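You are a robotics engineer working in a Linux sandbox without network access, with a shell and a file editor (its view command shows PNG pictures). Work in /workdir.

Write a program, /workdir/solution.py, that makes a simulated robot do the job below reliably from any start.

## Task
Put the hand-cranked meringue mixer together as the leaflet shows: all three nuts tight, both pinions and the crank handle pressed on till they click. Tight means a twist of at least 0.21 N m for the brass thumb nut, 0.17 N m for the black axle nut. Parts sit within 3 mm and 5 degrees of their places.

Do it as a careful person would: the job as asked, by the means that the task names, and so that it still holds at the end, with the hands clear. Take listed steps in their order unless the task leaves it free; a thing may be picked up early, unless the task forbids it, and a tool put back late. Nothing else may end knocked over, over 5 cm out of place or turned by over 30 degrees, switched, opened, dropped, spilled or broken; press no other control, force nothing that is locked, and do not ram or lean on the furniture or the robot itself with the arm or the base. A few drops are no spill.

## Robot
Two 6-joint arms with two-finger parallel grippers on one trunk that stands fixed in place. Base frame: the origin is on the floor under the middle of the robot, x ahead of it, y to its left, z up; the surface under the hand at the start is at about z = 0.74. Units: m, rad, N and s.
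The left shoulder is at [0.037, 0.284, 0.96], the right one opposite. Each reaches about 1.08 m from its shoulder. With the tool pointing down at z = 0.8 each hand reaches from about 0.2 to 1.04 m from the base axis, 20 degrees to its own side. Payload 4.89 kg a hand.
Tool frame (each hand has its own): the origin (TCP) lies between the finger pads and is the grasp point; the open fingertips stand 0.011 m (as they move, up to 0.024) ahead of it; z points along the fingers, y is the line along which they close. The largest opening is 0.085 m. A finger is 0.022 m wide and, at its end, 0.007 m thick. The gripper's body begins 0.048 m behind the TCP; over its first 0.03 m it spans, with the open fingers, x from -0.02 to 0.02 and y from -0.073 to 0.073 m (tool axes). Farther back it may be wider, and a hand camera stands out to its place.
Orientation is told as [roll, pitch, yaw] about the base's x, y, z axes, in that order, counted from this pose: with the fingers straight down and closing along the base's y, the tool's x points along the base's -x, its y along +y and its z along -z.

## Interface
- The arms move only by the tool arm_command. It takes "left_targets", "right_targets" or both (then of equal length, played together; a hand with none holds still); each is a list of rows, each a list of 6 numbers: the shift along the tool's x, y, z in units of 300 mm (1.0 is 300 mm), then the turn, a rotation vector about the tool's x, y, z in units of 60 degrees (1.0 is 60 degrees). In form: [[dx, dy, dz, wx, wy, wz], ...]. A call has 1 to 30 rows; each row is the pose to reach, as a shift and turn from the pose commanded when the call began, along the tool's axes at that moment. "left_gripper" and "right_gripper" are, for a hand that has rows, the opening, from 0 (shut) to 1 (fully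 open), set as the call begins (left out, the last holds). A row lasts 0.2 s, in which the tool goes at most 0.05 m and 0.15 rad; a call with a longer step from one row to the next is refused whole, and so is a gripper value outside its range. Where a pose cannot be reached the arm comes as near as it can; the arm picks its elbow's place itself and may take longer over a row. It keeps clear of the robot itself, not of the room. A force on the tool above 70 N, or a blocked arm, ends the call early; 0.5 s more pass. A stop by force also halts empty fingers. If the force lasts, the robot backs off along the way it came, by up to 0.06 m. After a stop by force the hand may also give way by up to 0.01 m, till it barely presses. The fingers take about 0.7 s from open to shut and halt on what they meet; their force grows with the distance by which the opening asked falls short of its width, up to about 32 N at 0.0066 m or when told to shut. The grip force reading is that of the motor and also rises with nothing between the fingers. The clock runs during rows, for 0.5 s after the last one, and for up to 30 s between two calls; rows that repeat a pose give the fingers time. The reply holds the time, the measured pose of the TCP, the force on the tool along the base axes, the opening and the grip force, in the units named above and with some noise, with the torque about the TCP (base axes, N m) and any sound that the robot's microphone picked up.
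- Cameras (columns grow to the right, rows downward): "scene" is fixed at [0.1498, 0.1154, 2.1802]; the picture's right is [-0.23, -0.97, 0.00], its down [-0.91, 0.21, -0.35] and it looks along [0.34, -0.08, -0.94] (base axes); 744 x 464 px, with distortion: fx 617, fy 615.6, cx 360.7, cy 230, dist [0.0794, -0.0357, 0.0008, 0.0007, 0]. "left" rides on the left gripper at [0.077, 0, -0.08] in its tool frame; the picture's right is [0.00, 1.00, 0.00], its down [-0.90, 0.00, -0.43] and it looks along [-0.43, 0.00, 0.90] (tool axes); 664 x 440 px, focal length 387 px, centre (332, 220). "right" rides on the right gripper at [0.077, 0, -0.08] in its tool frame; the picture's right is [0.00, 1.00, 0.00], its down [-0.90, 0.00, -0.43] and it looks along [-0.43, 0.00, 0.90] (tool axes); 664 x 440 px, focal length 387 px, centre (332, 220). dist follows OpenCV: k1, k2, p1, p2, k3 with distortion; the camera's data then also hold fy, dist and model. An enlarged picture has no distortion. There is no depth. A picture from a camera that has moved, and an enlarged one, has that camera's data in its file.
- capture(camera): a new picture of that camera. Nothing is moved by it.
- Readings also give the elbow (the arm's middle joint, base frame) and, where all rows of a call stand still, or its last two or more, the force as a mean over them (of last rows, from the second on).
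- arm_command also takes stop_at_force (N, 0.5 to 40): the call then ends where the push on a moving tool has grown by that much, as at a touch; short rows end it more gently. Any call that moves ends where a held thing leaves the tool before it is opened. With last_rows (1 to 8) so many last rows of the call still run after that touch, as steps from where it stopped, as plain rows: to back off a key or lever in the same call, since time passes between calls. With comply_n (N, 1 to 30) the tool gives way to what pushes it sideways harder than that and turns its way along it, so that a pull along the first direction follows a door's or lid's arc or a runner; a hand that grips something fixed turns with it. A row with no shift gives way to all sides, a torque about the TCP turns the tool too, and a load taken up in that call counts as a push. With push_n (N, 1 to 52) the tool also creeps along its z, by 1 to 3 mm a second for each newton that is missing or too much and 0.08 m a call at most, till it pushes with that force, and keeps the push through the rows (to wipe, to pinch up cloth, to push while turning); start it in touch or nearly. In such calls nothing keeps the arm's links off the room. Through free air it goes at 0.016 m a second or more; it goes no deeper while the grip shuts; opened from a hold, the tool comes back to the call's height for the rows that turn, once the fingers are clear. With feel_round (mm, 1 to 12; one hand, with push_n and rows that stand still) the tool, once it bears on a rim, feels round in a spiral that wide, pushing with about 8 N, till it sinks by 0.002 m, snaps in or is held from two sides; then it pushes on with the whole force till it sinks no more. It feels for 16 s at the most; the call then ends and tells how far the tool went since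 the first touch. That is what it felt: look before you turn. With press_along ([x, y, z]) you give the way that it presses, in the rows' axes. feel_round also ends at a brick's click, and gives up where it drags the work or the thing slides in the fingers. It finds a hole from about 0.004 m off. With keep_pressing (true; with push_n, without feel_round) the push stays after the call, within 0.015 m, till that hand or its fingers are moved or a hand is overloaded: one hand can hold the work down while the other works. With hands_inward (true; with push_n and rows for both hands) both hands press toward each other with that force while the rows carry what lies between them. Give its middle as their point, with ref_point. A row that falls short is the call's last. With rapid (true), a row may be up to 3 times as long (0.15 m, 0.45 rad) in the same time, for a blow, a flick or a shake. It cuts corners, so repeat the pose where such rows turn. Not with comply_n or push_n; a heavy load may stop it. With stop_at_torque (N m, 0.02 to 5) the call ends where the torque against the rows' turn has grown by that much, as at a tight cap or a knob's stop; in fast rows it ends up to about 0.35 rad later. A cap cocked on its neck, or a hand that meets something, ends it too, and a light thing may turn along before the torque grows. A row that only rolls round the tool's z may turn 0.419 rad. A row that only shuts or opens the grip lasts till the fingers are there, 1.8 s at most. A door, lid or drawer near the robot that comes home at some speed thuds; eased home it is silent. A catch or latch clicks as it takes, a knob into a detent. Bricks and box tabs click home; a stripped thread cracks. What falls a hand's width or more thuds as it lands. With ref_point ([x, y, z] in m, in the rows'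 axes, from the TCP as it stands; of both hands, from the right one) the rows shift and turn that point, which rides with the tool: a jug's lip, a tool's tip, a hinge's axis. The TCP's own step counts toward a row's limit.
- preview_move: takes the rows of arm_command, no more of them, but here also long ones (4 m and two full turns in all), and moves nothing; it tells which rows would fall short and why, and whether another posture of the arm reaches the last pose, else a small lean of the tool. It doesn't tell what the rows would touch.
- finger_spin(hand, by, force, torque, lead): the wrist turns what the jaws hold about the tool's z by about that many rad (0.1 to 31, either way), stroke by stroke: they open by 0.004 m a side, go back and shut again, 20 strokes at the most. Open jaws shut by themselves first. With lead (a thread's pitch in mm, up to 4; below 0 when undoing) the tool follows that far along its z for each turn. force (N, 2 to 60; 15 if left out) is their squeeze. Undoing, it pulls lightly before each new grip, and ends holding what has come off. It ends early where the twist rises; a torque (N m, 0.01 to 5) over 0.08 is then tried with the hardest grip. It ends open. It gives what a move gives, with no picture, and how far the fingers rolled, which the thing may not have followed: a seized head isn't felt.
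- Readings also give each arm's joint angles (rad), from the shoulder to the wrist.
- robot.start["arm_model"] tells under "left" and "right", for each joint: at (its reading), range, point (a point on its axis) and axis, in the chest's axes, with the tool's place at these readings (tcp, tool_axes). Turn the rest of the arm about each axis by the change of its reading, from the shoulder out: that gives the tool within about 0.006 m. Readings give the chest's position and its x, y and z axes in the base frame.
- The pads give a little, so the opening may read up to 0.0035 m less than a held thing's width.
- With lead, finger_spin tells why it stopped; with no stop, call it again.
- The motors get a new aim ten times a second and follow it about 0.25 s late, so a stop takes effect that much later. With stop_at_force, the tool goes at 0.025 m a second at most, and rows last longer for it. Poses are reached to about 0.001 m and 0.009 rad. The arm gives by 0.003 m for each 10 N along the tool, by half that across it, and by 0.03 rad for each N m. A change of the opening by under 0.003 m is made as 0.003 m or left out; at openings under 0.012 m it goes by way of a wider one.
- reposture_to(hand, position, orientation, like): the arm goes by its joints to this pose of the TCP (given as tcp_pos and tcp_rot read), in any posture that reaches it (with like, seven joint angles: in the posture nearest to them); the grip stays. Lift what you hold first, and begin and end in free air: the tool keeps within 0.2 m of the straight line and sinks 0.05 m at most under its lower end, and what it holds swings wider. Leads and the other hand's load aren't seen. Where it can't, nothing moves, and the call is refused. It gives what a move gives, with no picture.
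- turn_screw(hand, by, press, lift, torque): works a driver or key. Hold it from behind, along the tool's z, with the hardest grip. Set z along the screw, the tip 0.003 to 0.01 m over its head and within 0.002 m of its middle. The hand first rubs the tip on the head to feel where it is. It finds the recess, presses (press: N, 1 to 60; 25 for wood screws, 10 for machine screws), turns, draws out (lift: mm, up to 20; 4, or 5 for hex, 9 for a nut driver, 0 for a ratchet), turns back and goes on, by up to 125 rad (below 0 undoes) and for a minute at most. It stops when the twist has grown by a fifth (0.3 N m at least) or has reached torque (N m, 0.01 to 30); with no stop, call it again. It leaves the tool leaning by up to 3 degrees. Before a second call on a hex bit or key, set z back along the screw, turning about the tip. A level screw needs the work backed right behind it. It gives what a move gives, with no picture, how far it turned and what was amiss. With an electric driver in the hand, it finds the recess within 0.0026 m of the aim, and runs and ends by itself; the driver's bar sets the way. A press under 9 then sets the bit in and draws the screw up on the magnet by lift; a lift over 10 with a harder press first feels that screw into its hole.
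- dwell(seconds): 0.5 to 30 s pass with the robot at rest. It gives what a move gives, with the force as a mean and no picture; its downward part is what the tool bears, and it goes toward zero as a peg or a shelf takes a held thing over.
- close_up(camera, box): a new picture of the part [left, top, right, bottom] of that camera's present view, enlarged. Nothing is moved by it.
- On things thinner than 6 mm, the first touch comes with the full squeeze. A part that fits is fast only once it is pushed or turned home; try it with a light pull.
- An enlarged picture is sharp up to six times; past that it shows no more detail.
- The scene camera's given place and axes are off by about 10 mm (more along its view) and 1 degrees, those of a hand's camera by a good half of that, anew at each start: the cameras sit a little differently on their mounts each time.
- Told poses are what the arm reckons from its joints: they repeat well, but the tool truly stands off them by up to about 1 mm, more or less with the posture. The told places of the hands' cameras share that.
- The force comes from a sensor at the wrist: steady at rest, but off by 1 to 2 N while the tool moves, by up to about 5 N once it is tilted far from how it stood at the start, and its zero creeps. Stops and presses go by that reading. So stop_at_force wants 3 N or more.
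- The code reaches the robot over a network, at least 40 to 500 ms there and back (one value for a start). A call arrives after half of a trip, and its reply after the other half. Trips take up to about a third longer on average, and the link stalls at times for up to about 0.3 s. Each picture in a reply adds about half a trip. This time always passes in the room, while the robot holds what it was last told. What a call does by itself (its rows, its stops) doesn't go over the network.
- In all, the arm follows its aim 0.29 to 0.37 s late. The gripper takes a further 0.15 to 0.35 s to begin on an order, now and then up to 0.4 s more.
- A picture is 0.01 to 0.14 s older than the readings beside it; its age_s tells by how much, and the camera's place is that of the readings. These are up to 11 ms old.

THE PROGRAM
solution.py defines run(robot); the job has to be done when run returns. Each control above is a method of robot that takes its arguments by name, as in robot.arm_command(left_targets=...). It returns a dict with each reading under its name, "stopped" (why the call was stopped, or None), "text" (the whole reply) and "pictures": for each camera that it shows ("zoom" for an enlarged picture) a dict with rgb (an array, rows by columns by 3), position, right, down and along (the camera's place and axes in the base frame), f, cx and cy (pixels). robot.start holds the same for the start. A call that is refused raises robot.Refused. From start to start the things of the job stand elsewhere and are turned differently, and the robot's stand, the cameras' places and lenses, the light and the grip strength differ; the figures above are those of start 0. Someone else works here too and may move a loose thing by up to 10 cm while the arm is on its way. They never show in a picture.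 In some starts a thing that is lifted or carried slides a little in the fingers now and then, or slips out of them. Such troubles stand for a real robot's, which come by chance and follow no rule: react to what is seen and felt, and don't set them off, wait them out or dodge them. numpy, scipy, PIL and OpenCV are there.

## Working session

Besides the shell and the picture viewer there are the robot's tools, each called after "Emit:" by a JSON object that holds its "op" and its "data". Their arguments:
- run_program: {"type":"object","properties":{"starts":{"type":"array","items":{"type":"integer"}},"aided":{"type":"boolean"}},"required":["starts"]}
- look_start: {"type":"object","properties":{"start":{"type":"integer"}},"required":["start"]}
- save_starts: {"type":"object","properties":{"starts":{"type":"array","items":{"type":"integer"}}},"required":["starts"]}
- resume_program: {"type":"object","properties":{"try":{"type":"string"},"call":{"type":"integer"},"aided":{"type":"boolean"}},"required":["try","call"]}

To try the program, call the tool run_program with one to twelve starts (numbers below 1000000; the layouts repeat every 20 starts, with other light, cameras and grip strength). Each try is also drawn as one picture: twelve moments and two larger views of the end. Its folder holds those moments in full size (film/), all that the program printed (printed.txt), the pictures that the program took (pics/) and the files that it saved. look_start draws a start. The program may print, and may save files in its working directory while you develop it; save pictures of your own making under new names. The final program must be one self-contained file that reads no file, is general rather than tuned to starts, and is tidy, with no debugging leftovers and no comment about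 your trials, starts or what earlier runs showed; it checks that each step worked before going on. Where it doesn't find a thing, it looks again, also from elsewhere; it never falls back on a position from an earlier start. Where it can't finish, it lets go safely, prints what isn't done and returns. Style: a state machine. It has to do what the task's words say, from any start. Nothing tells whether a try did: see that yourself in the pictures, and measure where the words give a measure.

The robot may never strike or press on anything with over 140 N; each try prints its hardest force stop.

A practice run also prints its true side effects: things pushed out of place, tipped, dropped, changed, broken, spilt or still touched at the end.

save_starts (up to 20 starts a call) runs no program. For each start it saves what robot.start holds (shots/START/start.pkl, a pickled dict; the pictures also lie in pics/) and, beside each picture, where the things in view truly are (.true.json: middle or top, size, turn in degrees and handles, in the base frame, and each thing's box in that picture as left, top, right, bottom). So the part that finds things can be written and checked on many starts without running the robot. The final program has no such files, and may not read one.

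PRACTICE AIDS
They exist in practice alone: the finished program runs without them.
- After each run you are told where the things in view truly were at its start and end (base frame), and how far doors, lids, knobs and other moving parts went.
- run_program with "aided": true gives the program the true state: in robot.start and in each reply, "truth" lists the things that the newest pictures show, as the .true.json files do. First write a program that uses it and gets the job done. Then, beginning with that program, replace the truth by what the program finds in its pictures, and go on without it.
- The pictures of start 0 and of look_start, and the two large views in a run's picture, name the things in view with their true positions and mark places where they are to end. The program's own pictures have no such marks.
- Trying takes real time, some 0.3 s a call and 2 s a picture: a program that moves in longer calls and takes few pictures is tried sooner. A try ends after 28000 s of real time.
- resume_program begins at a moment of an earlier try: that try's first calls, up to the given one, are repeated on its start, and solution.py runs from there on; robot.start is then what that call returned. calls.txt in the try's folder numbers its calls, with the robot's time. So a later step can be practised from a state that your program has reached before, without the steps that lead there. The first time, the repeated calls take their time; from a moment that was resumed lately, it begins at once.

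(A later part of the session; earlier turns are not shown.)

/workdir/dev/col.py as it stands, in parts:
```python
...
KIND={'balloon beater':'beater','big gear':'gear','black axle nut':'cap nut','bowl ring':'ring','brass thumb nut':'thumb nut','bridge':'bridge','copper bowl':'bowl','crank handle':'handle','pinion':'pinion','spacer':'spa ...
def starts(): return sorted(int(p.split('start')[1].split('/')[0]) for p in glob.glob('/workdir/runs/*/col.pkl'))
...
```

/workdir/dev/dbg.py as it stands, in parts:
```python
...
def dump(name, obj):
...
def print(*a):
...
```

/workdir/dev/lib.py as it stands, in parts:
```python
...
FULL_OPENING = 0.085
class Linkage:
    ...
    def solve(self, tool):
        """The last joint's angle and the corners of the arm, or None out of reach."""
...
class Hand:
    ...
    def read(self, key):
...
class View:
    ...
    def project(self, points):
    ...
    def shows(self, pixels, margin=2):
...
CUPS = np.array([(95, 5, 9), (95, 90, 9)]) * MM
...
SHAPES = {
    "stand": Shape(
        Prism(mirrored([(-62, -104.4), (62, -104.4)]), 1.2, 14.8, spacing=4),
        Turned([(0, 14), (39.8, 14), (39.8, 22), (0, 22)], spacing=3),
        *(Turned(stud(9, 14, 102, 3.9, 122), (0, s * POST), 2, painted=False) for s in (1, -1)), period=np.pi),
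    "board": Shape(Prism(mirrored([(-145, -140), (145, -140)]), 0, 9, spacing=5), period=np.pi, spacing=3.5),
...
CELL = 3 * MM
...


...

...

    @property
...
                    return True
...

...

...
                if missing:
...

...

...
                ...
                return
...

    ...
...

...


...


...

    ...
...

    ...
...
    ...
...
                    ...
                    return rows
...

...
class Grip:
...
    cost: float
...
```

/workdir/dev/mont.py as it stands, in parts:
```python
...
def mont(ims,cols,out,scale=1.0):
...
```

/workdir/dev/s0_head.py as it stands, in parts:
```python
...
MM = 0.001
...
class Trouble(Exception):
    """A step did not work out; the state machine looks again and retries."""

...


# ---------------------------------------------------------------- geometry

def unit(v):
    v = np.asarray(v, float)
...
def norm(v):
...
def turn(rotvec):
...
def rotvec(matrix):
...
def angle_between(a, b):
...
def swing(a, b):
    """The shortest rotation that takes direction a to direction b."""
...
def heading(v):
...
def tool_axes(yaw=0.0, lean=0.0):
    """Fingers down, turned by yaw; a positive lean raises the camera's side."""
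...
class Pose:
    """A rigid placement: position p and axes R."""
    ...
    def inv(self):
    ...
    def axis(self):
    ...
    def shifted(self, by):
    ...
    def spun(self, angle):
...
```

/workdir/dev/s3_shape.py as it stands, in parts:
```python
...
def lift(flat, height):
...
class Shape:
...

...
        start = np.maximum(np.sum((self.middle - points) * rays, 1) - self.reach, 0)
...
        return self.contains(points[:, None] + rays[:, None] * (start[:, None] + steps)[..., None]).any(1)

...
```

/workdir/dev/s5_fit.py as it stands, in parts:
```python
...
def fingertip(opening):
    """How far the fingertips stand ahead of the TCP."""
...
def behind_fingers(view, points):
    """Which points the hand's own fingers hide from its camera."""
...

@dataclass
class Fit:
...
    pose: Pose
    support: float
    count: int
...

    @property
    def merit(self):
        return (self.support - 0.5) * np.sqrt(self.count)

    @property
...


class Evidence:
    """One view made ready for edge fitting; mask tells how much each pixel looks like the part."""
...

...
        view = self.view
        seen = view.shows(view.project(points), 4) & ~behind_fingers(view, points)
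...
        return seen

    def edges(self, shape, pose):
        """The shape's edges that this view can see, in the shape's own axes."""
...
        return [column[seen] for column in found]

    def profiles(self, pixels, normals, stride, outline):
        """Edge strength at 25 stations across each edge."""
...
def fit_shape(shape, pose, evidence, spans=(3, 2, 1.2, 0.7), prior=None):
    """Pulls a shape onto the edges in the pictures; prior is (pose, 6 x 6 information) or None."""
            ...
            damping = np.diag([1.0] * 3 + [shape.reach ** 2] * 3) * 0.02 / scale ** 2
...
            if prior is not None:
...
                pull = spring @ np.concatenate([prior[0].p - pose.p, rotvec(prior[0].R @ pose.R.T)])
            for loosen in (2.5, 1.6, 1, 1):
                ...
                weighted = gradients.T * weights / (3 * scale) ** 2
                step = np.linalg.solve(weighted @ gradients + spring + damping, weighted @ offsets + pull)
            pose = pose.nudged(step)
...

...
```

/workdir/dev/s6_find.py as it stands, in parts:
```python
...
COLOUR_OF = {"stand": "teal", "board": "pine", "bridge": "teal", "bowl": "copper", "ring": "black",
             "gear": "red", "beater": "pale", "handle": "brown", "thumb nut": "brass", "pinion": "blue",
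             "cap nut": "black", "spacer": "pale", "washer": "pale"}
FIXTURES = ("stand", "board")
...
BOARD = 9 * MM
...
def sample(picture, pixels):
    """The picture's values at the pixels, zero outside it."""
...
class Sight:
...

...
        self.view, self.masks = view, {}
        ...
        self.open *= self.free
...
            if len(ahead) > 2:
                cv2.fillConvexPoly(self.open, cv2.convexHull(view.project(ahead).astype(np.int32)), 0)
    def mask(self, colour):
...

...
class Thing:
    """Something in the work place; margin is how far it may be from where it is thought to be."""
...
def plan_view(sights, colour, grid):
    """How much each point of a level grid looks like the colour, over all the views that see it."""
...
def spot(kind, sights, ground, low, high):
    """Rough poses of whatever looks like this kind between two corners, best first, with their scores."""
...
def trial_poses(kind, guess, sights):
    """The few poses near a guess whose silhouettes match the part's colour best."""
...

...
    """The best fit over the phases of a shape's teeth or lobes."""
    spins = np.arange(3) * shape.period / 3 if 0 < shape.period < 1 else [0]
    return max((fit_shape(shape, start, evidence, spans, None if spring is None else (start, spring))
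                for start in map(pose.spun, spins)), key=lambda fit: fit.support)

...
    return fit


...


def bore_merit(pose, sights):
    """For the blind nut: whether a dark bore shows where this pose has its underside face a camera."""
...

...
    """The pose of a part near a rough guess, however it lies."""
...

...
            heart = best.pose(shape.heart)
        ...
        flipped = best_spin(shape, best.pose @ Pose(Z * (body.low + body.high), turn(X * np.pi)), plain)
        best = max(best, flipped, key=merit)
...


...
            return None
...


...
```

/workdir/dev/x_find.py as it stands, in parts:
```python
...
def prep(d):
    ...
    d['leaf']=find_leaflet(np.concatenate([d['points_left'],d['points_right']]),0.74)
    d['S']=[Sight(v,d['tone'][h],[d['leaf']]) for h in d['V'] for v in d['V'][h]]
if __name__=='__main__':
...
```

```bash
cd /workdir/dev
python3 - <<'E'
s=open('s3_shape.py').read()
s=s.replace('''    def blocks(self, points, rays):
        """Whether rays that leave the points run into this shape."""
        start = np.maximum(np.sum((self.middle - points) * rays, 1) - self.reach, 0)
        steps = 0.2 * MM + 2 * self.reach * np.linspace(0, 1, 48) ** 1.7
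''','''    def blocks(self, points, rays, count=48, crowding=1.7):
        """Whether rays that leave the points run into this shape; the probes crowd at the rays' starts."""
        start = np.maximum(np.sum((self.middle - points) * rays, 1) - self.reach, 0)
        steps = 0.2 * MM + 2 * self.reach * np.linspace(0, 1, count) ** crowding
''')
open('s3_shape.py','w').write(s)

s=open('s5_fit.py').read()
a=s.index('    def edges(self, shape, pose):'); b=s.index('    def profiles')
s=s[:a]+'''    def visible(self, points):
        """Which points are in the picture, and behind neither the fingers nor a screen."""
        view = self.view
        seen = view.shows(view.project(points), 4) & ~behind_fingers(view, points)
        for screen in self.screens:
            local = screen.pose.inv(points[seen])
            rays = unit(screen.pose.inv(view.camera.p) - local)
            seen[seen] = ~screen.shape.blocks(local, rays, int(screen.shape.reach / (0.8 * MM)), 1)
        return seen

    def edges(self, shape, pose):
        """The shape's edges that this view can see, in the shape's own axes."""
        found = shape.edges(pose.inv(self.view.camera.p))
        seen = self.visible(pose(found[0]))
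        return [column[seen] for column in found]

'''+s[b:]
s=s.replace('''    support: float
    count: int
''','''    support: float
    count: int
    colour: float = 1.0
''').replace('''"""A shape's pose, the share of its edges that the pictures bear out, and how many edges that is of."""''','''"""A shape's pose, with the shares of its edges and of its colour that the pictures bear out."""''')
s=s.replace('''        return (self.support - 0.5) * np.sqrt(self.count)
''','''        return (self.support - 0.5) * np.sqrt(self.count)

    @property
    def sound(self):
        return self.support > 0.56 and self.colour > 0.3
''')
s+='''

def stiffness(shift, tilt, axes=np.eye(3)):
    """The information matrix of a pose that is known to these spreads along the axes."""
    both = np.kron(np.eye(2), axes)
    return both @ np.diag(1 / np.concatenate([np.ones(3) * shift, np.ones(3) * tilt]) ** 2) @ both.T
'''
s=s.replace('''            pull, stiffness, step = np.zeros(6), np.zeros((6, 6)), np.zeros(6)
            if prior is not None:
                stiffness = prior[1]
                pull = stiffness @ np''','''            pull, spring, step = np.zeros(6), np.zeros((6, 6)), np.zeros(6)
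            if prior is not None:
                spring = prior[1]
                pull = spring @ np''').replace("gradients + stiffness + damping","gradients + spring + damping")
open('s5_fit.py','w').write(s)

s=open('s6_find.py').read()
s=s.replace('''    """A view sorted into colours, without what the fingers and the leaflet cover."""

    def __init__(self, view, table, leaflet=None):''','''    """A view sorted into colours; open marks where it shows the table top with none of the covers before it."""

    def __init__(self, view, table, covers=()):''')
s=s.replace('''        if leaflet is not None:
            ahead = leaflet.points[view.depth(leaflet.points) > 0.03]
''','''        for cover in covers:
            ahead = cover.points[view.depth(cover.points) > 0.03]
''')
s=s.replace("@dataclass\nclass Thing","@dataclass(eq=False)\nclass Thing")
s=s.replace("def best_spin(shape, pose, evidence, spans=(2, 1.2, 0.7), stiffness=None):","def best_spin(shape, pose, evidence, spans=(2, 1.2, 0.7), spring=None):").replace("None if stiffness is None else (start, stiffness)","None if spring is None else (start, spring)")
s=s.replace('''def bore_merit''','''def with_colour(fit, kind, sights, evidence):
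    """The fit, with the share of the part's visible paint that has the right colour."""
    paint = SHAPES[kind].paint
    points = fit.pose(paint[np.random.default_rng(0).integers(len(paint), size=500)])
    shares = np.concatenate([sample(sight.mask(COLOUR_OF[kind]), sight.view.project(points)[None])[0][seen]
                             for sight, seen in zip(sights, (e.visible(points) for e in evidence))])
    fit.colour = float(shares.mean()) if len(shares) else 0.0
    return fit


def refit(kind, pose, sight, screens, spring):
    """The pose of a thing that should be close to the given one, from a single view."""
    evidence = [Evidence(sight.view, None, screens)]
    return with_colour(best_spin(SHAPES[kind], pose, evidence, (3, 2, 1.2, 0.7), spring), kind, [sight], evidence)


def bore_merit''')
s=s.replace("    best = max(map(refined, trial_poses(kind, guess, sights)), key=merit)\n    for _ in range(2):\n        if best.support < 0.85 and kind not in FIXTURES:","    best = max(map(refined, [guess] + trial_poses(kind, guess, sights)), key=merit)\n    for _ in range(polish):\n        if 0.5 < best.support < 0.85:")
s=s.replace("def identify(kind, guess, sights, screens=()):","def identify(kind, guess, sights, screens=(), polish=2):")
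s=s.replace('''    if kind in FIXTURES:
        return [guess]
''','')
s=s.replace("        best = max(best, flipped, key=merit)\n    return best\n","        best = max(best, flipped, key=merit)\n    return with_colour(best, kind, sights, plain)\n")
s+='''

def recognise(kind, guess, sights, screens=(), polish=2):
    """A sound fit of this kind near the guess, or None; the spacer and the washer are told apart."""
    fit = identify(kind, guess, sights, screens, polish)
    rival = {"spacer": "washer", "washer": "spacer"}.get(kind)
    if fit.sound and rival:
        start = Pose(fit.pose(SHAPES[kind].heart) - SHAPES[rival].heart)
        if identify(rival, start, sights, screens, 0).merit > fit.merit:
            return None
    return fit if fit.sound else None


def best_sights(sights, points, count):
    """The views that show most of the points, and from nearest."""
    def worth(sight):
        return np.sum(sample(sight.open, sight.view.project(points)[None]) / sight.view.depth(points).clip(0.1) ** 2)
    return sorted(sights, key=worth, reverse=True)[:count]
'''
open('s6_find.py','w').write(s)
E
cat > s7_plan.py <<'E'


# ---------------------------------------------------------------- the work place

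AREA = np.array([(0.22, -0.72), (1.05, 0.72)])
SEARCH_ORDER = ("bridge", "bowl", "ring", "gear", "beater", "handle", "thumb nut", "pinion", "cap nut", "spacer",
                "washer")


def standing(pose):
    """The pose with its tilt taken out."""
    return Pose(pose.p, turn(Z * heading(pose.R[:, 0])))


class Bench:
    """What is known to be on the table: fittings, the mixer so far (the stand first) and loose parts."""

    def __init__(self, table):
        self.table, self.leaflet = table, None
        self.fittings, self.mixer, self.loose, self.bare = [], [], [], np.zeros((0, 3))

    @property
    def things(self):
        return [thing for thing in (self.leaflet, *self.fittings, *self.mixer, *self.loose) if thing]

    def screens(self, eyes, target, radius, without=()):
        """The things that may stand between a camera and a ball round the target."""
        def between(thing):
            points = thing.points[::3] - target
            for line in (unit(eye - target) for eye in eyes):
                if np.any((points @ line > -radius / 2) & (norm(np.cross(points, line)) < radius)):
                    return True
            return False
        return [t for t in self.things if t.kind not in ("board", "leaflet") and t not in without and between(t)]

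    def move_mixer(self, old, new):
        """Shifts and turns the whole mixer as one of its places went from old to new."""
        change = standing(new) @ standing(old).inv
        for thing in self.mixer:
            thing.pose = change @ thing.pose

    def take_stock(self, sights, wanted):
        """Finds the stand, the boards and the wanted loose parts in views of the whole table."""
        self.loose = []
        self.find_stand(sights)
        self.find_boards(sights)
        for kind in SEARCH_ORDER:
            for ground in self.grounds():
                missing = wanted.count(kind) - sum(thing.kind == kind for thing in self.loose)
                if missing:
                    self.loose += self.find_parts(kind, missing, sights, ground)
        grid = lift(np.mgrid[0.3:0.7:0.01, -0.5:0.5:0.01].reshape(2, -1).T, self.table).reshape(40, 100, 3)
        wood = cv2.erode(cv2.blur(plan_view(sights, "wood", grid), (3, 3)), np.ones((9, 9)), borderValue=0)
        self.bare = grid[::2, ::2][wood[::2, ::2] > 0.5]

    def grounds(self):
        """Heights that a loose part may rest on: the table and the boards, then the ledges of the mixer."""
        ledges = {"bowl": 15, "bridge": 8, "gear": 8}
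        return [self.table + BOARD / 2] + [t.pose.p[2] + ledges[t.kind] * MM for t in self.mixer if t.kind in ledges]

    def find_stand(self, sights):
        shape = SHAPES["stand"]
        for _, guess in spot("stand", sights, self.table, *AREA)[:2]:
            guess = guess if guess.R[0, 0] > 0 else guess.spun(np.pi)
            self.mixer = self.mixer or [Thing("stand", shape, guess, 0.5 * MM)]
            self.move_mixer(self.mixer[0].pose, guess)
            evidence = [Evidence(s.view, None, self.mixer[1:]) for s in best_sights(sights, guess(shape.corners), 4)]
            fit = fit_shape(shape, guess, evidence, (8, 5, 3, 2, 1.2), (guess, stiffness(0.01, (0.003, 0.003, 0.1))))
            if fit.sound:
                self.move_mixer(guess, fit.pose)
                self.table = float(fit.pose.p[2])
                return
        raise Lost("the stand is not to be seen")

    def find_boards(self, sights):
        shape, spring = SHAPES["board"], stiffness((0.01, 0.01, 0.0002), (0.0005, 0.0005, 0.1))
        self.fittings, cups = [], []
        for _, guess in spot("board", sights, self.table, *AREA)[:2]:
            evidence = [Evidence(s.view, s.mask("pine")) for s in best_sights(sights, guess(shape.paint[::40]), 4)]
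            pose = max((fit_shape(shape, start, evidence, (10, 6, 3, 2), (start, spring))
                        for start in (guess, guess.spun(np.pi / 2))), key=lambda fit: fit.support).pose
            self.fittings.append(Thing("board", shape, pose))
            cups += [[self.fit_cup(Pose(pose.spun(spin)(at)), sights) for at in CUPS] for spin in (0, np.pi)]
        for fit in max(cups, key=lambda pair: pair[0].support + pair[1].support, default=[]):
            self.fittings.append(Thing("cup", SHAPES["cup"], fit.pose, 1 * MM))

    @staticmethod
    def fit_cup(pose, sights):
        evidence = [Evidence(s.view) for s in best_sights(sights, pose(SHAPES["cup"].corners), 3)]
        return fit_shape(SHAPES["cup"], pose, evidence, (3, 2), (pose, stiffness(0.001, 0.002)))

    def find_parts(self, kind, count, sights, ground):
        shape, found = SHAPES[kind], []
        for score, guess in spot(kind, sights, ground, *AREA)[:count + 4]:
            if len(found) == count or score < 0.2:
                break
            if self.taken(guess(shape.heart), COLOUR_OF[kind], found):
                continue
            views = best_sights(sights, guess(shape.paint[::10]), 3)
            screens = self.screens([s.view.camera.p for s in views], guess(shape.heart), shape.paint_reach)
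            fit = recognise(kind, guess, views, screens, 1)
            if fit and fit.pose(shape.corners)[:, 2].min() > self.table - 6 * MM:
                if not self.taken(fit.pose(shape.heart), COLOUR_OF[kind], found):
                    found.append(Thing(kind, shape, fit.pose, 1.5 * MM))
        return found

    def taken(self, point, colour, more):
        """Whether a known thing of a like colour is already there."""
        alike = {"brown": ("brown", "copper", "red")}.get(colour, (colour,))
        return any(norm(t.points - point).min() < 9 * MM for t in self.things + more if COLOUR_OF.get(t.kind) in alike)

    def free_spots(self, near, without):
        """Bare places on the table, those near a point first."""
        others = np.concatenate([t.points[::7, :2] for t in self.things if t is not without])
        spots = []
        for place in sorted(self.bare, key=lambda p: norm((p - near)[:2])):
            if norm(others - place[:2]).min() > without.shape.paint_reach + 0.05:
                if all(norm(place - other) > 0.07 for other in spots):
                    spots.append(place)
        return [np.array([*place[:2], self.table]) for place in spots[:5]]


# ---------------------------------------------------------------- keeping clear

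FAR = 0.02
CEILING = 1.1


def gripper_boxes(opening, shut):
    """Low and high corners, in x, |y| and z of the tool, of boxes round the gripper as it shuts."""
    half, tip = opening / 2 / MM, fingertip(shut) / MM
    return np.moveaxis(np.array([
        [(-11, shut / 2 / MM, tip - 38), (11, half + 7.5, tip)], [(-8, half, tip - 45), (8, half + 13.5, tip - 6)],
        [(-19, half - 2, tip - 62), (19, half + 33, tip - 36)], [(-9, half, -50), (9, max(60, half + 33), -28)],
        [(-20, -9, -100), (20, 73, -47)], [(-38, -9, -190), (38, 38, -100)],
        [(-55, -9, -120), (0, 17, -78)], [(0, -9, -125), (99, 16, -82)]], np.float32) * MM, 1, 0)


def box_distance(points, low, high):
    outside = np.maximum(low - points, points - high)
    return norm(np.maximum(outside, 0)) + np.minimum(outside.max(-1), 0)


def parking(hand):
    return Pose([0.36, hand.side * 0.4, 1.02], tool_axes())


class Obstacles:
    """The things that one arm has to keep clear of."""

    def __init__(self, hand, things, table):
        self.hand, self.table = hand, table
        clouds = [thing.points for thing in things] or [np.full((1, 3), 9.0)]
        self.points = np.concatenate(clouds).astype(np.float32)
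        self.owners = np.repeat(np.arange(len(clouds)), [len(cloud) for cloud in clouds])
        self.margins = np.array([thing.margin for thing in things] or [0])
        self.tall = self.points[self.points[:, 2] > table + 0.012][::5]

    def gaps(self, tool, opening, shut=None, load=None):
        """The gripper's and its load's distance to each thing and to the table, then the arm's to everything."""
        low, high = gripper_boxes(opening, opening if shut is None else shut)
        local = (self.points - np.float32(tool.p)) @ np.float32(tool.R)
        folded = np.column_stack([local[:, 0], np.abs(local[:, 1]), local[:, 2]])
        near = np.all((folded > low.min(0) - FAR) & (folded < high.max(0) + FAR), 1)
        gaps = np.full(len(self.margins), FAR)
        np.minimum.at(gaps, self.owners[near], box_distance(folded[near, None], low, high).min(1))
        up = tool.R[2]
        lowest = tool.p[2] + np.min(np.minimum(low * up, high * up)[:, ::2].sum(1) - high[:, 1] * abs(up[1]))
        if load:
            inside = load.pose.inv(local)
            near = np.all((inside > load.shape.low - FAR) & (inside < load.shape.high + FAR), 1)
            np.minimum.at(gaps, self.owners[near], box_distance(inside[near], load.shape.low, load.shape.high))
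            lowest = min(lowest, (tool @ load.pose)(load.shape.corners)[:, 2].min())
        return np.append(gaps - self.margins, [min(lowest - self.table, FAR), self.arm_gap(tool)])

    def arm_gap(self, tool):
        solved = self.hand.linkage.solve(tool)
        if solved is None or abs(solved[0]) > self.hand.linkage.roll_limit - 0.15:
            return -1.0
        elbow, forearm_end, knuckle, wrist, _, forward = solved[1]
        links = [(tool.p - tool.axis * 0.17, wrist - tool.axis * 0.02), (knuckle, wrist + forward * 0.02),
                 (knuckle, forearm_end), (forearm_end, elbow)]
        other_hand = parking(self.hand).p[:2] * (1, -1)
        gaps = [wrist[0] - 0.27, AREA[1, 0] - 0.05 - wrist[0], AREA[1, 1] - 0.05 - abs(wrist[1]),
                norm(wrist[:2] - other_hand) - 0.25]
        for start, end in links:
            along = np.clip((self.tall - start) @ (end - start) / norm(end - start) ** 2, 0, 1)
            gaps.append(norm(self.tall - start - along[:, None] * (end - start)).min(initial=1) - 0.065)
            gaps.append(min(start[2], end[2]) - self.table - 0.075)
        return min(FAR, *gaps)

    def crowding(self, *arguments):
        """A cost that grows as the gaps close, and is infinite at a touch."""
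        gaps = self.gaps(*arguments)
        return np.inf if gaps.min() < 0.3 * MM else float(2 * np.sum(np.maximum(1 - gaps / (9 * MM), 0) ** 2))

    def route(self, goal, load=None, step=0.04):
        """Rows to the goal: straight if it is near, else up, across and down."""
        start, opening = self.hand.pose, self.hand.opening
        ends = [np.minimum(self.gaps(pose, opening, None, load), 0.014) - 1.5 * MM for pose in (start, goal)]

        def leg(a, b, needed):
            rows = self.hand.line(a, b, step)
            fine = rows and all(np.all(self.gaps(row, opening, None, load) >= needed) for row in rows)
            return rows + [b] if fine else None

        if norm(goal.p - start.p) < 0.12 and (rows := leg(start, goal, np.minimum(*ends))):
            return rows
        across = np.append(np.full(len(ends[0]) - 1, 0.012), min(ends[0][-1], ends[1][-1], 0.0))
        lowest = max(start.p[2], goal.p[2], self.table + 0.17)
        for detour in ([], [(0.5, (start.p[1] + goal.p[1]) / 2)]):
            for z in np.arange(lowest, max(CEILING, lowest + MM), 0.02):
                corners = [start, Pose([*start.p[:2], z], start.R), *(Pose([*xy, z], tool_axes()) for xy in detour),
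                           Pose([*goal.p[:2], z], goal.R), goal]
                rows = []
                for a, b, needed in zip(corners, corners[1:], [ends[0]] + [across] * (len(detour) + 1) + [ends[1]]):
                    if not (more := leg(a, b, needed)):
                        break
                    rows += more
                else:
                    return rows
        raise Trouble(f"no clear way for the {self.hand.name} hand to {goal.p.round(3)}")


def lookouts(bench, hand, thing):
    """Two tool poses from which the camera sees a thing aslant, from different sides."""
    obstacles, target = Obstacles(hand, bench.things, bench.table), thing.pose(thing.shape.middle)
    others = np.concatenate([t.points[::3] for t in bench.things if t is not thing and t.kind != "board"]) - target
    options = []
    for yaw in np.arange(-6, 7) * 0.42:
        R = tool_axes(yaw)
        line = R @ (np.sin(0.48), 0, -np.cos(0.48))
        for distance in np.arange(max(0.28, 3.1 * thing.shape.reach), 0.42, 0.03):
            tool = Pose(target + line * distance - R @ hand.mount.p, R)
            if tool.p[2] < CEILING and obstacles.gaps(tool, FULL_OPENING).min() > 0.015:
                aside = norm(np.cross(others[others @ line > thing.shape.reach / 2], line)).min(initial=1)
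                options.append((3 * max(1 - aside / (thing.shape.reach + 3 * MM), 0) + 3 * distance, yaw, tool))
                break
    pairs = [(a[0] + b[0] + 0.1 * abs(a[1] + b[1]) + 0.6 * abs(b[1] - a[1] - 1.68), a[2], b[2])
             for a, b in itertools.combinations(options, 2) if 0.8 < b[1] - a[1] < 3.2]
    if not pairs:
        return None
    return sorted(min(pairs, key=lambda pair: pair[0])[1:], key=lambda t: norm(rotvec(t.R @ hand.pose.R.T)))


# ---------------------------------------------------------------- choosing grasps

@dataclass(frozen=True)
class Grip:
    """Where a part is pinched (mm): its width over a band of heights, the fingertips' height, the offset of a wall."""
    width: float
    band: tuple
    tip: float
    offset: float = 0.0
    steepest: float = 1.1
    reversible: bool = False


GRIPS = {
    "ring": Grip(9.5, (4, 16), 6, 46.2, steepest=0.3),
    "bowl": Grip(4, (58, 76), 57, 60, steepest=0.1),
    "bridge": Grip(9, (0.7, 8), 0.7, steepest=0.3),
    "thumb nut": Grip(29, (4, 14), 3, steepest=0.55),
    "beater": Grip(8, (87, 97), 86.8),
    "pinion": Grip(23, (2, 13), 2, reversible=True),
    "spacer": Grip(21, (2, 13), 2, reversible=True),
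    "gear": Grip(24, (10, 22), 10, steepest=0.55),
    "washer": Grip(22, (0, 3), -1.2, steepest=0.3, reversible=True),
    "cap nut": Grip(25, (2, 11), 2.5, steepest=0.55),
    "handle": Grip(22.5, (40, 51), 37),
}


@dataclass
class Grasp:
    """A way to take a part: the tool's pose, the part's pose to go with it, and the opening to come in with."""
    cost: float
    tool: Pose
    part: Pose
    opening: float
    style: tuple

    @property
    def held(self):
        return self.tool.inv @ self.part


def pitch_of(held):
    """How far the tool leans when the part that it holds is upright."""
    return float(np.arctan2(held.axis[0], -held.axis[2]))


def yaw_cost(R):
    return 0.12 * abs(heading(np.cross(R[:, 1], Z)))


def finger_places(grip, pitch):
    """Fingertip places (height, depth past it) at which the pads cover enough of the band, with their costs."""
    middle, heights = np.mean(grip.band), np.linspace(*grip.band, 21)
    for rise in (0, 1.7, 3.5, 6):
        for depth in {middle - grip.tip, 3.0} if abs(pitch) > 0.5 else {middle - grip.tip}:
            above = heights - middle - rise
            share = np.mean((np.abs(above * np.sin(pitch)) < 10) & (depth + above * np.cos(pitch) > 0))
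            if share > 0.5:
                yield (middle + rise) * MM, depth * MM, 2.5 * (1 - share) + 0.12 * rise + 0.3 * (depth == 3)


def grasps(thing):
    """All the ways to pinch a part from above or aslant, cheapest first."""
    grip, found = GRIPS[thing.kind], []
    poses = [thing.pose] + [thing.pose @ Pose(Z * thing.shape.height, turn(X * np.pi))] * grip.reversible
    for pose in poses:
        closing = unit(np.cross(Z, pose.axis)) if abs(pose.axis[2]) < 0.998 else unit(np.cross(pose.axis, X))
        frame = Pose(pose.p, np.column_stack([np.cross(closing, pose.axis), closing, pose.axis]))
        frame, spins = (pose, 2) if thing.kind == "bridge" else (frame, 24)
        for spin, pitch in itertools.product(np.arange(spins) * 2 * np.pi / spins, np.radians(np.arange(-144, 145, 9))):
            R = frame.R @ tool_axes(spin, pitch)
            lean = angle_between(R[:, 2], -Z)
            if lean > 1.2 or abs(R[2, 1]) > 0.45:
                continue
            cost = 1.5 * abs(pitch) + 0.3 * (abs(pitch) > 0.01) + lean ** 2 + 2 * abs(R[2, 1]) + yaw_cost(R)
            for (height, depth, shallow), offset, (play, tight) in itertools.product(
                    finger_places(grip, pitch), {grip.offset, -grip.offset}, ((14, 0), (8, 0.4))):
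                pad = frame.spun(spin)([0, offset * MM, height])
                tool = Pose(pad + R[:, 2] * (depth - fingertip(grip.width * MM)), R)
                style = (pitch, height, depth, offset, spin if thing.shape.period > 6 else None)
                found.append(Grasp(cost + shallow + tight, tool, pose, (grip.width + play) * MM, style))
    return sorted(found, key=lambda grasp: grasp.cost)


def release_opening(kind):
    return (GRIPS[kind].width + 11) * MM


def best_setting(obstacles, kind, tools, rise):
    """Of the tool poses that set a part down, the one with most room on its way in: (cost, pose)."""
    best = (np.inf, None)
    for tool in sorted(tools, key=lambda t: yaw_cost(t.R)):
        cost = yaw_cost(tool.R) + 0.8 * max(-tool.R[2, 0], 0)
        for up in (0, rise / 2, rise):
            if cost < best[0]:
                cost += obstacles.crowding(tool.shifted(Z * up), release_opening(kind)) * (0.25 if up else 1)
        best = min(best, (cost, tool), key=lambda b: b[0])
    return best


def tool_turns(held, axis, lean):
    turns = [tool_axes(yaw, lean) for yaw in np.arange(-8, 8) * np.pi / 8]
    return [swing(R @ held.axis, axis) @ R if axis is not None else R for R in turns]


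def onto_seat(obstacles, load, seat, rise):
    """The best tool pose that has the held part on its seat."""
    held = load.pose
    if abs(pitch_of(held)) > GRIPS[load.kind].steepest:
        return np.inf, None
    if load.shape.period > 6:
        tools = [seat @ held.inv]
    else:
        tools = [Pose(seat.p - R @ held.p, R) for R in tool_turns(held, seat.axis, pitch_of(held))]
    return best_setting(obstacles, load.kind, tools, rise)


def onto_table(obstacles, load, spots):
    """The best tool pose that has the held part upright on the table, or on its side if it is held head down."""
    held, pitch = load.pose, pitch_of(load.pose)
    upright = abs(pitch) < 1.35
    turns = tool_turns(held, Z, pitch) if upright else tool_turns(held, None, pitch - np.sign(pitch) * np.pi / 2)
    best = (np.inf, None)
    for rank, place in enumerate(spots):
        tools = []
        for R in turns:
            corners = (Pose(R=R) @ held)(load.shape.corners)
            tools.append(Pose(place - (*corners.mean(0)[:2], corners[:, 2].min()), R))
        if 0.15 * rank < best[0]:
            cost, tool = best_setting(obstacles, load.kind, tools, 0.04)
            best = min(best, (cost + 0.15 * rank, tool), key=lambda b: b[0])
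    return best[0] + (3 if upright else 7), best[1]


def plan_grasp(bench, hand, thing, seat, rise, spots, shuffle):
    """The cheapest grasp that takes a part to its seat, or else closer to upright on the table: (cost, grasp)."""
    around = Obstacles(hand, [t for t in bench.things if t is not thing], bench.table)
    itself = Obstacles(hand, [Thing(thing.kind, thing.shape, thing.pose)], -1.0)
    width, onward, best = GRIPS[thing.kind].width * MM, {}, (np.inf, None)
    for grasp in grasps(thing):
        if grasp.cost >= best[0]:
            break
        cost = grasp.cost + shuffle() + onward.get(grasp.style, 0)
        for obstacles, back, shut in ((itself, 0, None), (around, 0, width), (around, 0.045, None)):
            if cost < best[0]:
                cost += obstacles.crowding(grasp.tool.shifted(-grasp.tool.axis * back), grasp.opening, shut) / 2 ** bool(back)
        if cost < best[0] and grasp.style not in onward:
            load = Thing(thing.kind, thing.shape, grasp.held)
            onward[grasp.style] = onto_seat(around, load, seat, rise)[0]
            if onward[grasp.style] > 3 and (abs(grasp.style[0]) < 1.35 or grasp.part.axis[2] < -0.5):
                onward[grasp.style] = min(onward[grasp.style], onto_table(around, load, spots)[0])
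            cost += onward[grasp.style]
        best = min(best, (cost, grasp), key=lambda b: b[0])
    return best
E
python3 - <<'E'
s=open('s0_head.py').read()
s=s.replace('''

# ---------------------------------------------------------------- geometry''','''

class Lost(Trouble):
    """A thing is not where it was thought to be; the whole table has to be looked over."""


# ---------------------------------------------------------------- geometry''')
open('s0_head.py','w').write(s)
s=open('x_find.py').read()
s=s.replace("d['leaf']) for h","[d['leaf']]) for h")
open('x_find.py','w').write(s)
E
./build.sh; cat > x_stock.py <<'E'
from x_find import *
from multiprocessing import Pool
WANT=['ring','bowl','bridge','thumb nut','thumb nut','beater','beater','pinion','pinion','spacer','gear','washer','cap nut','handle']
def one(s):
    d=load(s); prep(d); t0=time.time(); B=Bench(0.74); B.leaflet=d['leaf']; B.take_stock(d['S'],WANT); o=f'{s} {time.time()-t0:.0f}s table {B.table:.4f} bare {len(B.bare)}'
    for t in d['truth']:
        k=KIND.get(t['name'],'board'); C=[x for x in B.things if x.kind==k]
        if not C: o+=f' MISS {k}'; continue
        mid=lambda x:x.pose((x.shape.low+x.shape.high)/2)
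        x=min(C,key=lambda x:norm(mid(x)-t['centre'])); e=norm((mid(x)-t['centre'])[:2 if k=='board' else 3])*1000; a=np.degrees(angle_between(x.pose.axis,Z))
        da=abs(a-t['tilt']) if k not in('pinion','spacer','washer') else abs(min(a,180-a)-min(t['tilt'],180-t['tilt']))
        if e>4 or da>15: o+=f" | {k} {e:.0f}mm {a:.0f}/{t['tilt']}"
    bs=[b for b in B.fittings if b.kind=='board']; cups=[b for b in B.fittings if b.kind=='cup']; b=min(bs,key=lambda b:b.pose.p[1])
    if max(norm((c.pose.p-b.pose.p)[:2]-w) for c,w in zip(cups,CUPS[:,:2]))>0.02: o+=' CUPS?'
    pickle.dump((B,d['arm_model'],d['readings'],d['mount']),open(f'/tmp/bench{s}.pkl','wb'))
    return o
if __name__=='__main__':
    cv2.setNumThreads(1)
    print('\n'.join(Pool(2).map(one,[int(a) for a in sys.argv[1:]] or starts())))
E
OMP_NUM_THREADS=1 python3 x_stock.py
```

```text
20 34s table 0.7398 bare 219 | beater 7mm 12/0 MISS gear | board 384mm 0/0
21 36s table 0.7394 bare 261 | cap nut 3mm 19/0 | board 382mm 0/0
22 41s table 0.7396 bare 301 | handle 2mm 104/82 | board 45mm 0/0 | board 382mm 0/0 | board 8mm 0/0 CUPS?
23 29s table 0.7398 bare 126 MISS gear | washer 2mm 18/0 | board 383mm 0/0
24 34s table 0.7395 bare 169 MISS gear | board 18mm 0/0 | board 394mm 0/0
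25 35s table 0.7402 bare 278 | spacer 3mm 70/90 MISS gear | board 383mm 0/0
26 36s table 0.7403 bare 199 MISS gear | board 28mm 0/0 | board 404mm 0/0 | board 59mm 0/0 CUPS?
27 31s table 0.7396 bare 201 MISS gear | board 383mm 0/0 | board 19mm 0/0
29 39s table 0.7404 bare 245 MISS gear | pinion 5mm 3/0 | cap nut 5mm 13/87 | board 20mm 0/0 | board 380mm 0/0 CUPS?
30 29s table 0.7393 bare 151 MISS gear | cap nut 4mm 59/0 | handle 16mm 79/84 | board 35mm 0/0 | board 390mm 0/0
32 37s table 0.7392 bare 194 MISS gear | board 38mm 0/0 | board 297mm 0/0 | board 6mm 0/0 CUPS?
33 34s table 0.7407 bare 300 | thumb nut 2mm 20/0 | pinion 8mm 100/0 | cap nut 2mm 33/0 | board 25mm 0/0 | board 59mm 0/0 | board 393mm 0/0 CUPS?
34 32s table 0.7409 bare 194 MISS gear | cap nut 2mm 19/0 | board 381mm 0/0 | board 31mm 0/0
35 31s table 0.7386 bare 200 MISS gear | board 18mm 0/0 | board 61mm 0/0 | board 370mm 0/0 CUPS?
36 40s table 0.7401 bare 259 MISS gear | board 382mm 0/0
37 34s table 0.7392 bare 152 | bowl 5mm 2/0 MISS gear | washer 3mm 20/0 | cap nut 2mm 24/0 | board 392mm 0/0 | board 7mm 0/0 CUPS?
```

```bash
cd /workdir/dev; cat > a.py <<'E'
from x_find import *
ims=[]
for s in (22,26,35):
    d=load(s); prep(d); B=pickle.load(open(f'/tmp/bench{s}.pkl','rb'))[0]
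    print(s,[(t['name'],t['centre'],t['yaw']) for t in d['truth'] if t['name'] not in KIND],[(t.kind,t.pose.p.round(3),round(np.degrees(heading(t.pose.R[:,0])))) for t in B.fittings])
    print([(round(sc,2),p.p.round(3)) for sc,p in spot('board',d['S'],.74,*AREA)[:3]])
    plane=np.moveaxis(np.mgrid[.22:1.05:CELL,-.72:.72:CELL],0,-1)
    for col in ('pine','wood'):
        g=np.dstack([plane,np.full(plane.shape[:2],.745)]); ims.append((plan_view(d['S'],col,g)*255).astype(np.uint8)[::-1,::-1])
mont(ims,2,'../v/a.png',1)
E
python3 a.py
```

```text
22 [('drying board', [0.691, 0.17, 0.749], -86.0), ('leaflet', [0.98, -0.12, 0.873], -90.0), ('drying board', [0.72, -0.4, 0.761], -90.0)] [('board', array([ 0.714, -0.405,  0.74 ]), 90), ('board', array([0.736, 0.173, 0.74 ]), -176), ('cup', array([ 0.719, -0.5  ,  0.749]), 0), ('cup', array([ 0.804, -0.5  ,  0.748]), 0)]
[(0.68, array([ 0.7  , -0.402,  0.74 ])), (0.44, array([0.733, 0.171, 0.74 ])), (0.14, array([0.523, 0.144, 0.74 ]))]
26 [('drying board', [0.621, -0.205, 0.761], -89.0), ('leaflet', [0.88, 0.08, 0.873], -90.0), ('drying board', [0.601, 0.366, 0.749], -87.0)] [('board', array([ 0.593, -0.205,  0.74 ]), -179), ('board', array([0.542, 0.362, 0.74 ]), -177), ('cup', array([0.637, 0.372, 0.749]), 0), ('cup', array([0.632, 0.457, 0.749]), 0)]
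[(0.63, array([ 0.601, -0.207,  0.74 ])), (0.39, array([0.538, 0.363, 0.74 ])), (0.14, array([0.682, 0.21 , 0.74 ]))]
35 [('drying board', [0.67, -0.35, 0.761], -90.0), ('drying board', [0.663, 0.222, 0.749], -94.0), ('leaflet', [0.93, -0.07, 0.873], -90.0)] [('board', array([ 0.688, -0.35 ,  0.739]), 180), ('board', array([0.603, 0.228, 0.739]), 176), ('cup', array([ 0.593, -0.354,  0.747]), 0), ('cup', array([ 0.593, -0.44 ,  0.747]), 0)]
[(0.63, array([ 0.685, -0.348,  0.74 ])), (0.4, array([0.604, 0.228, 0.74 ])), (0.12, array([0.865, 0.21 , 0.74 ]))]
```

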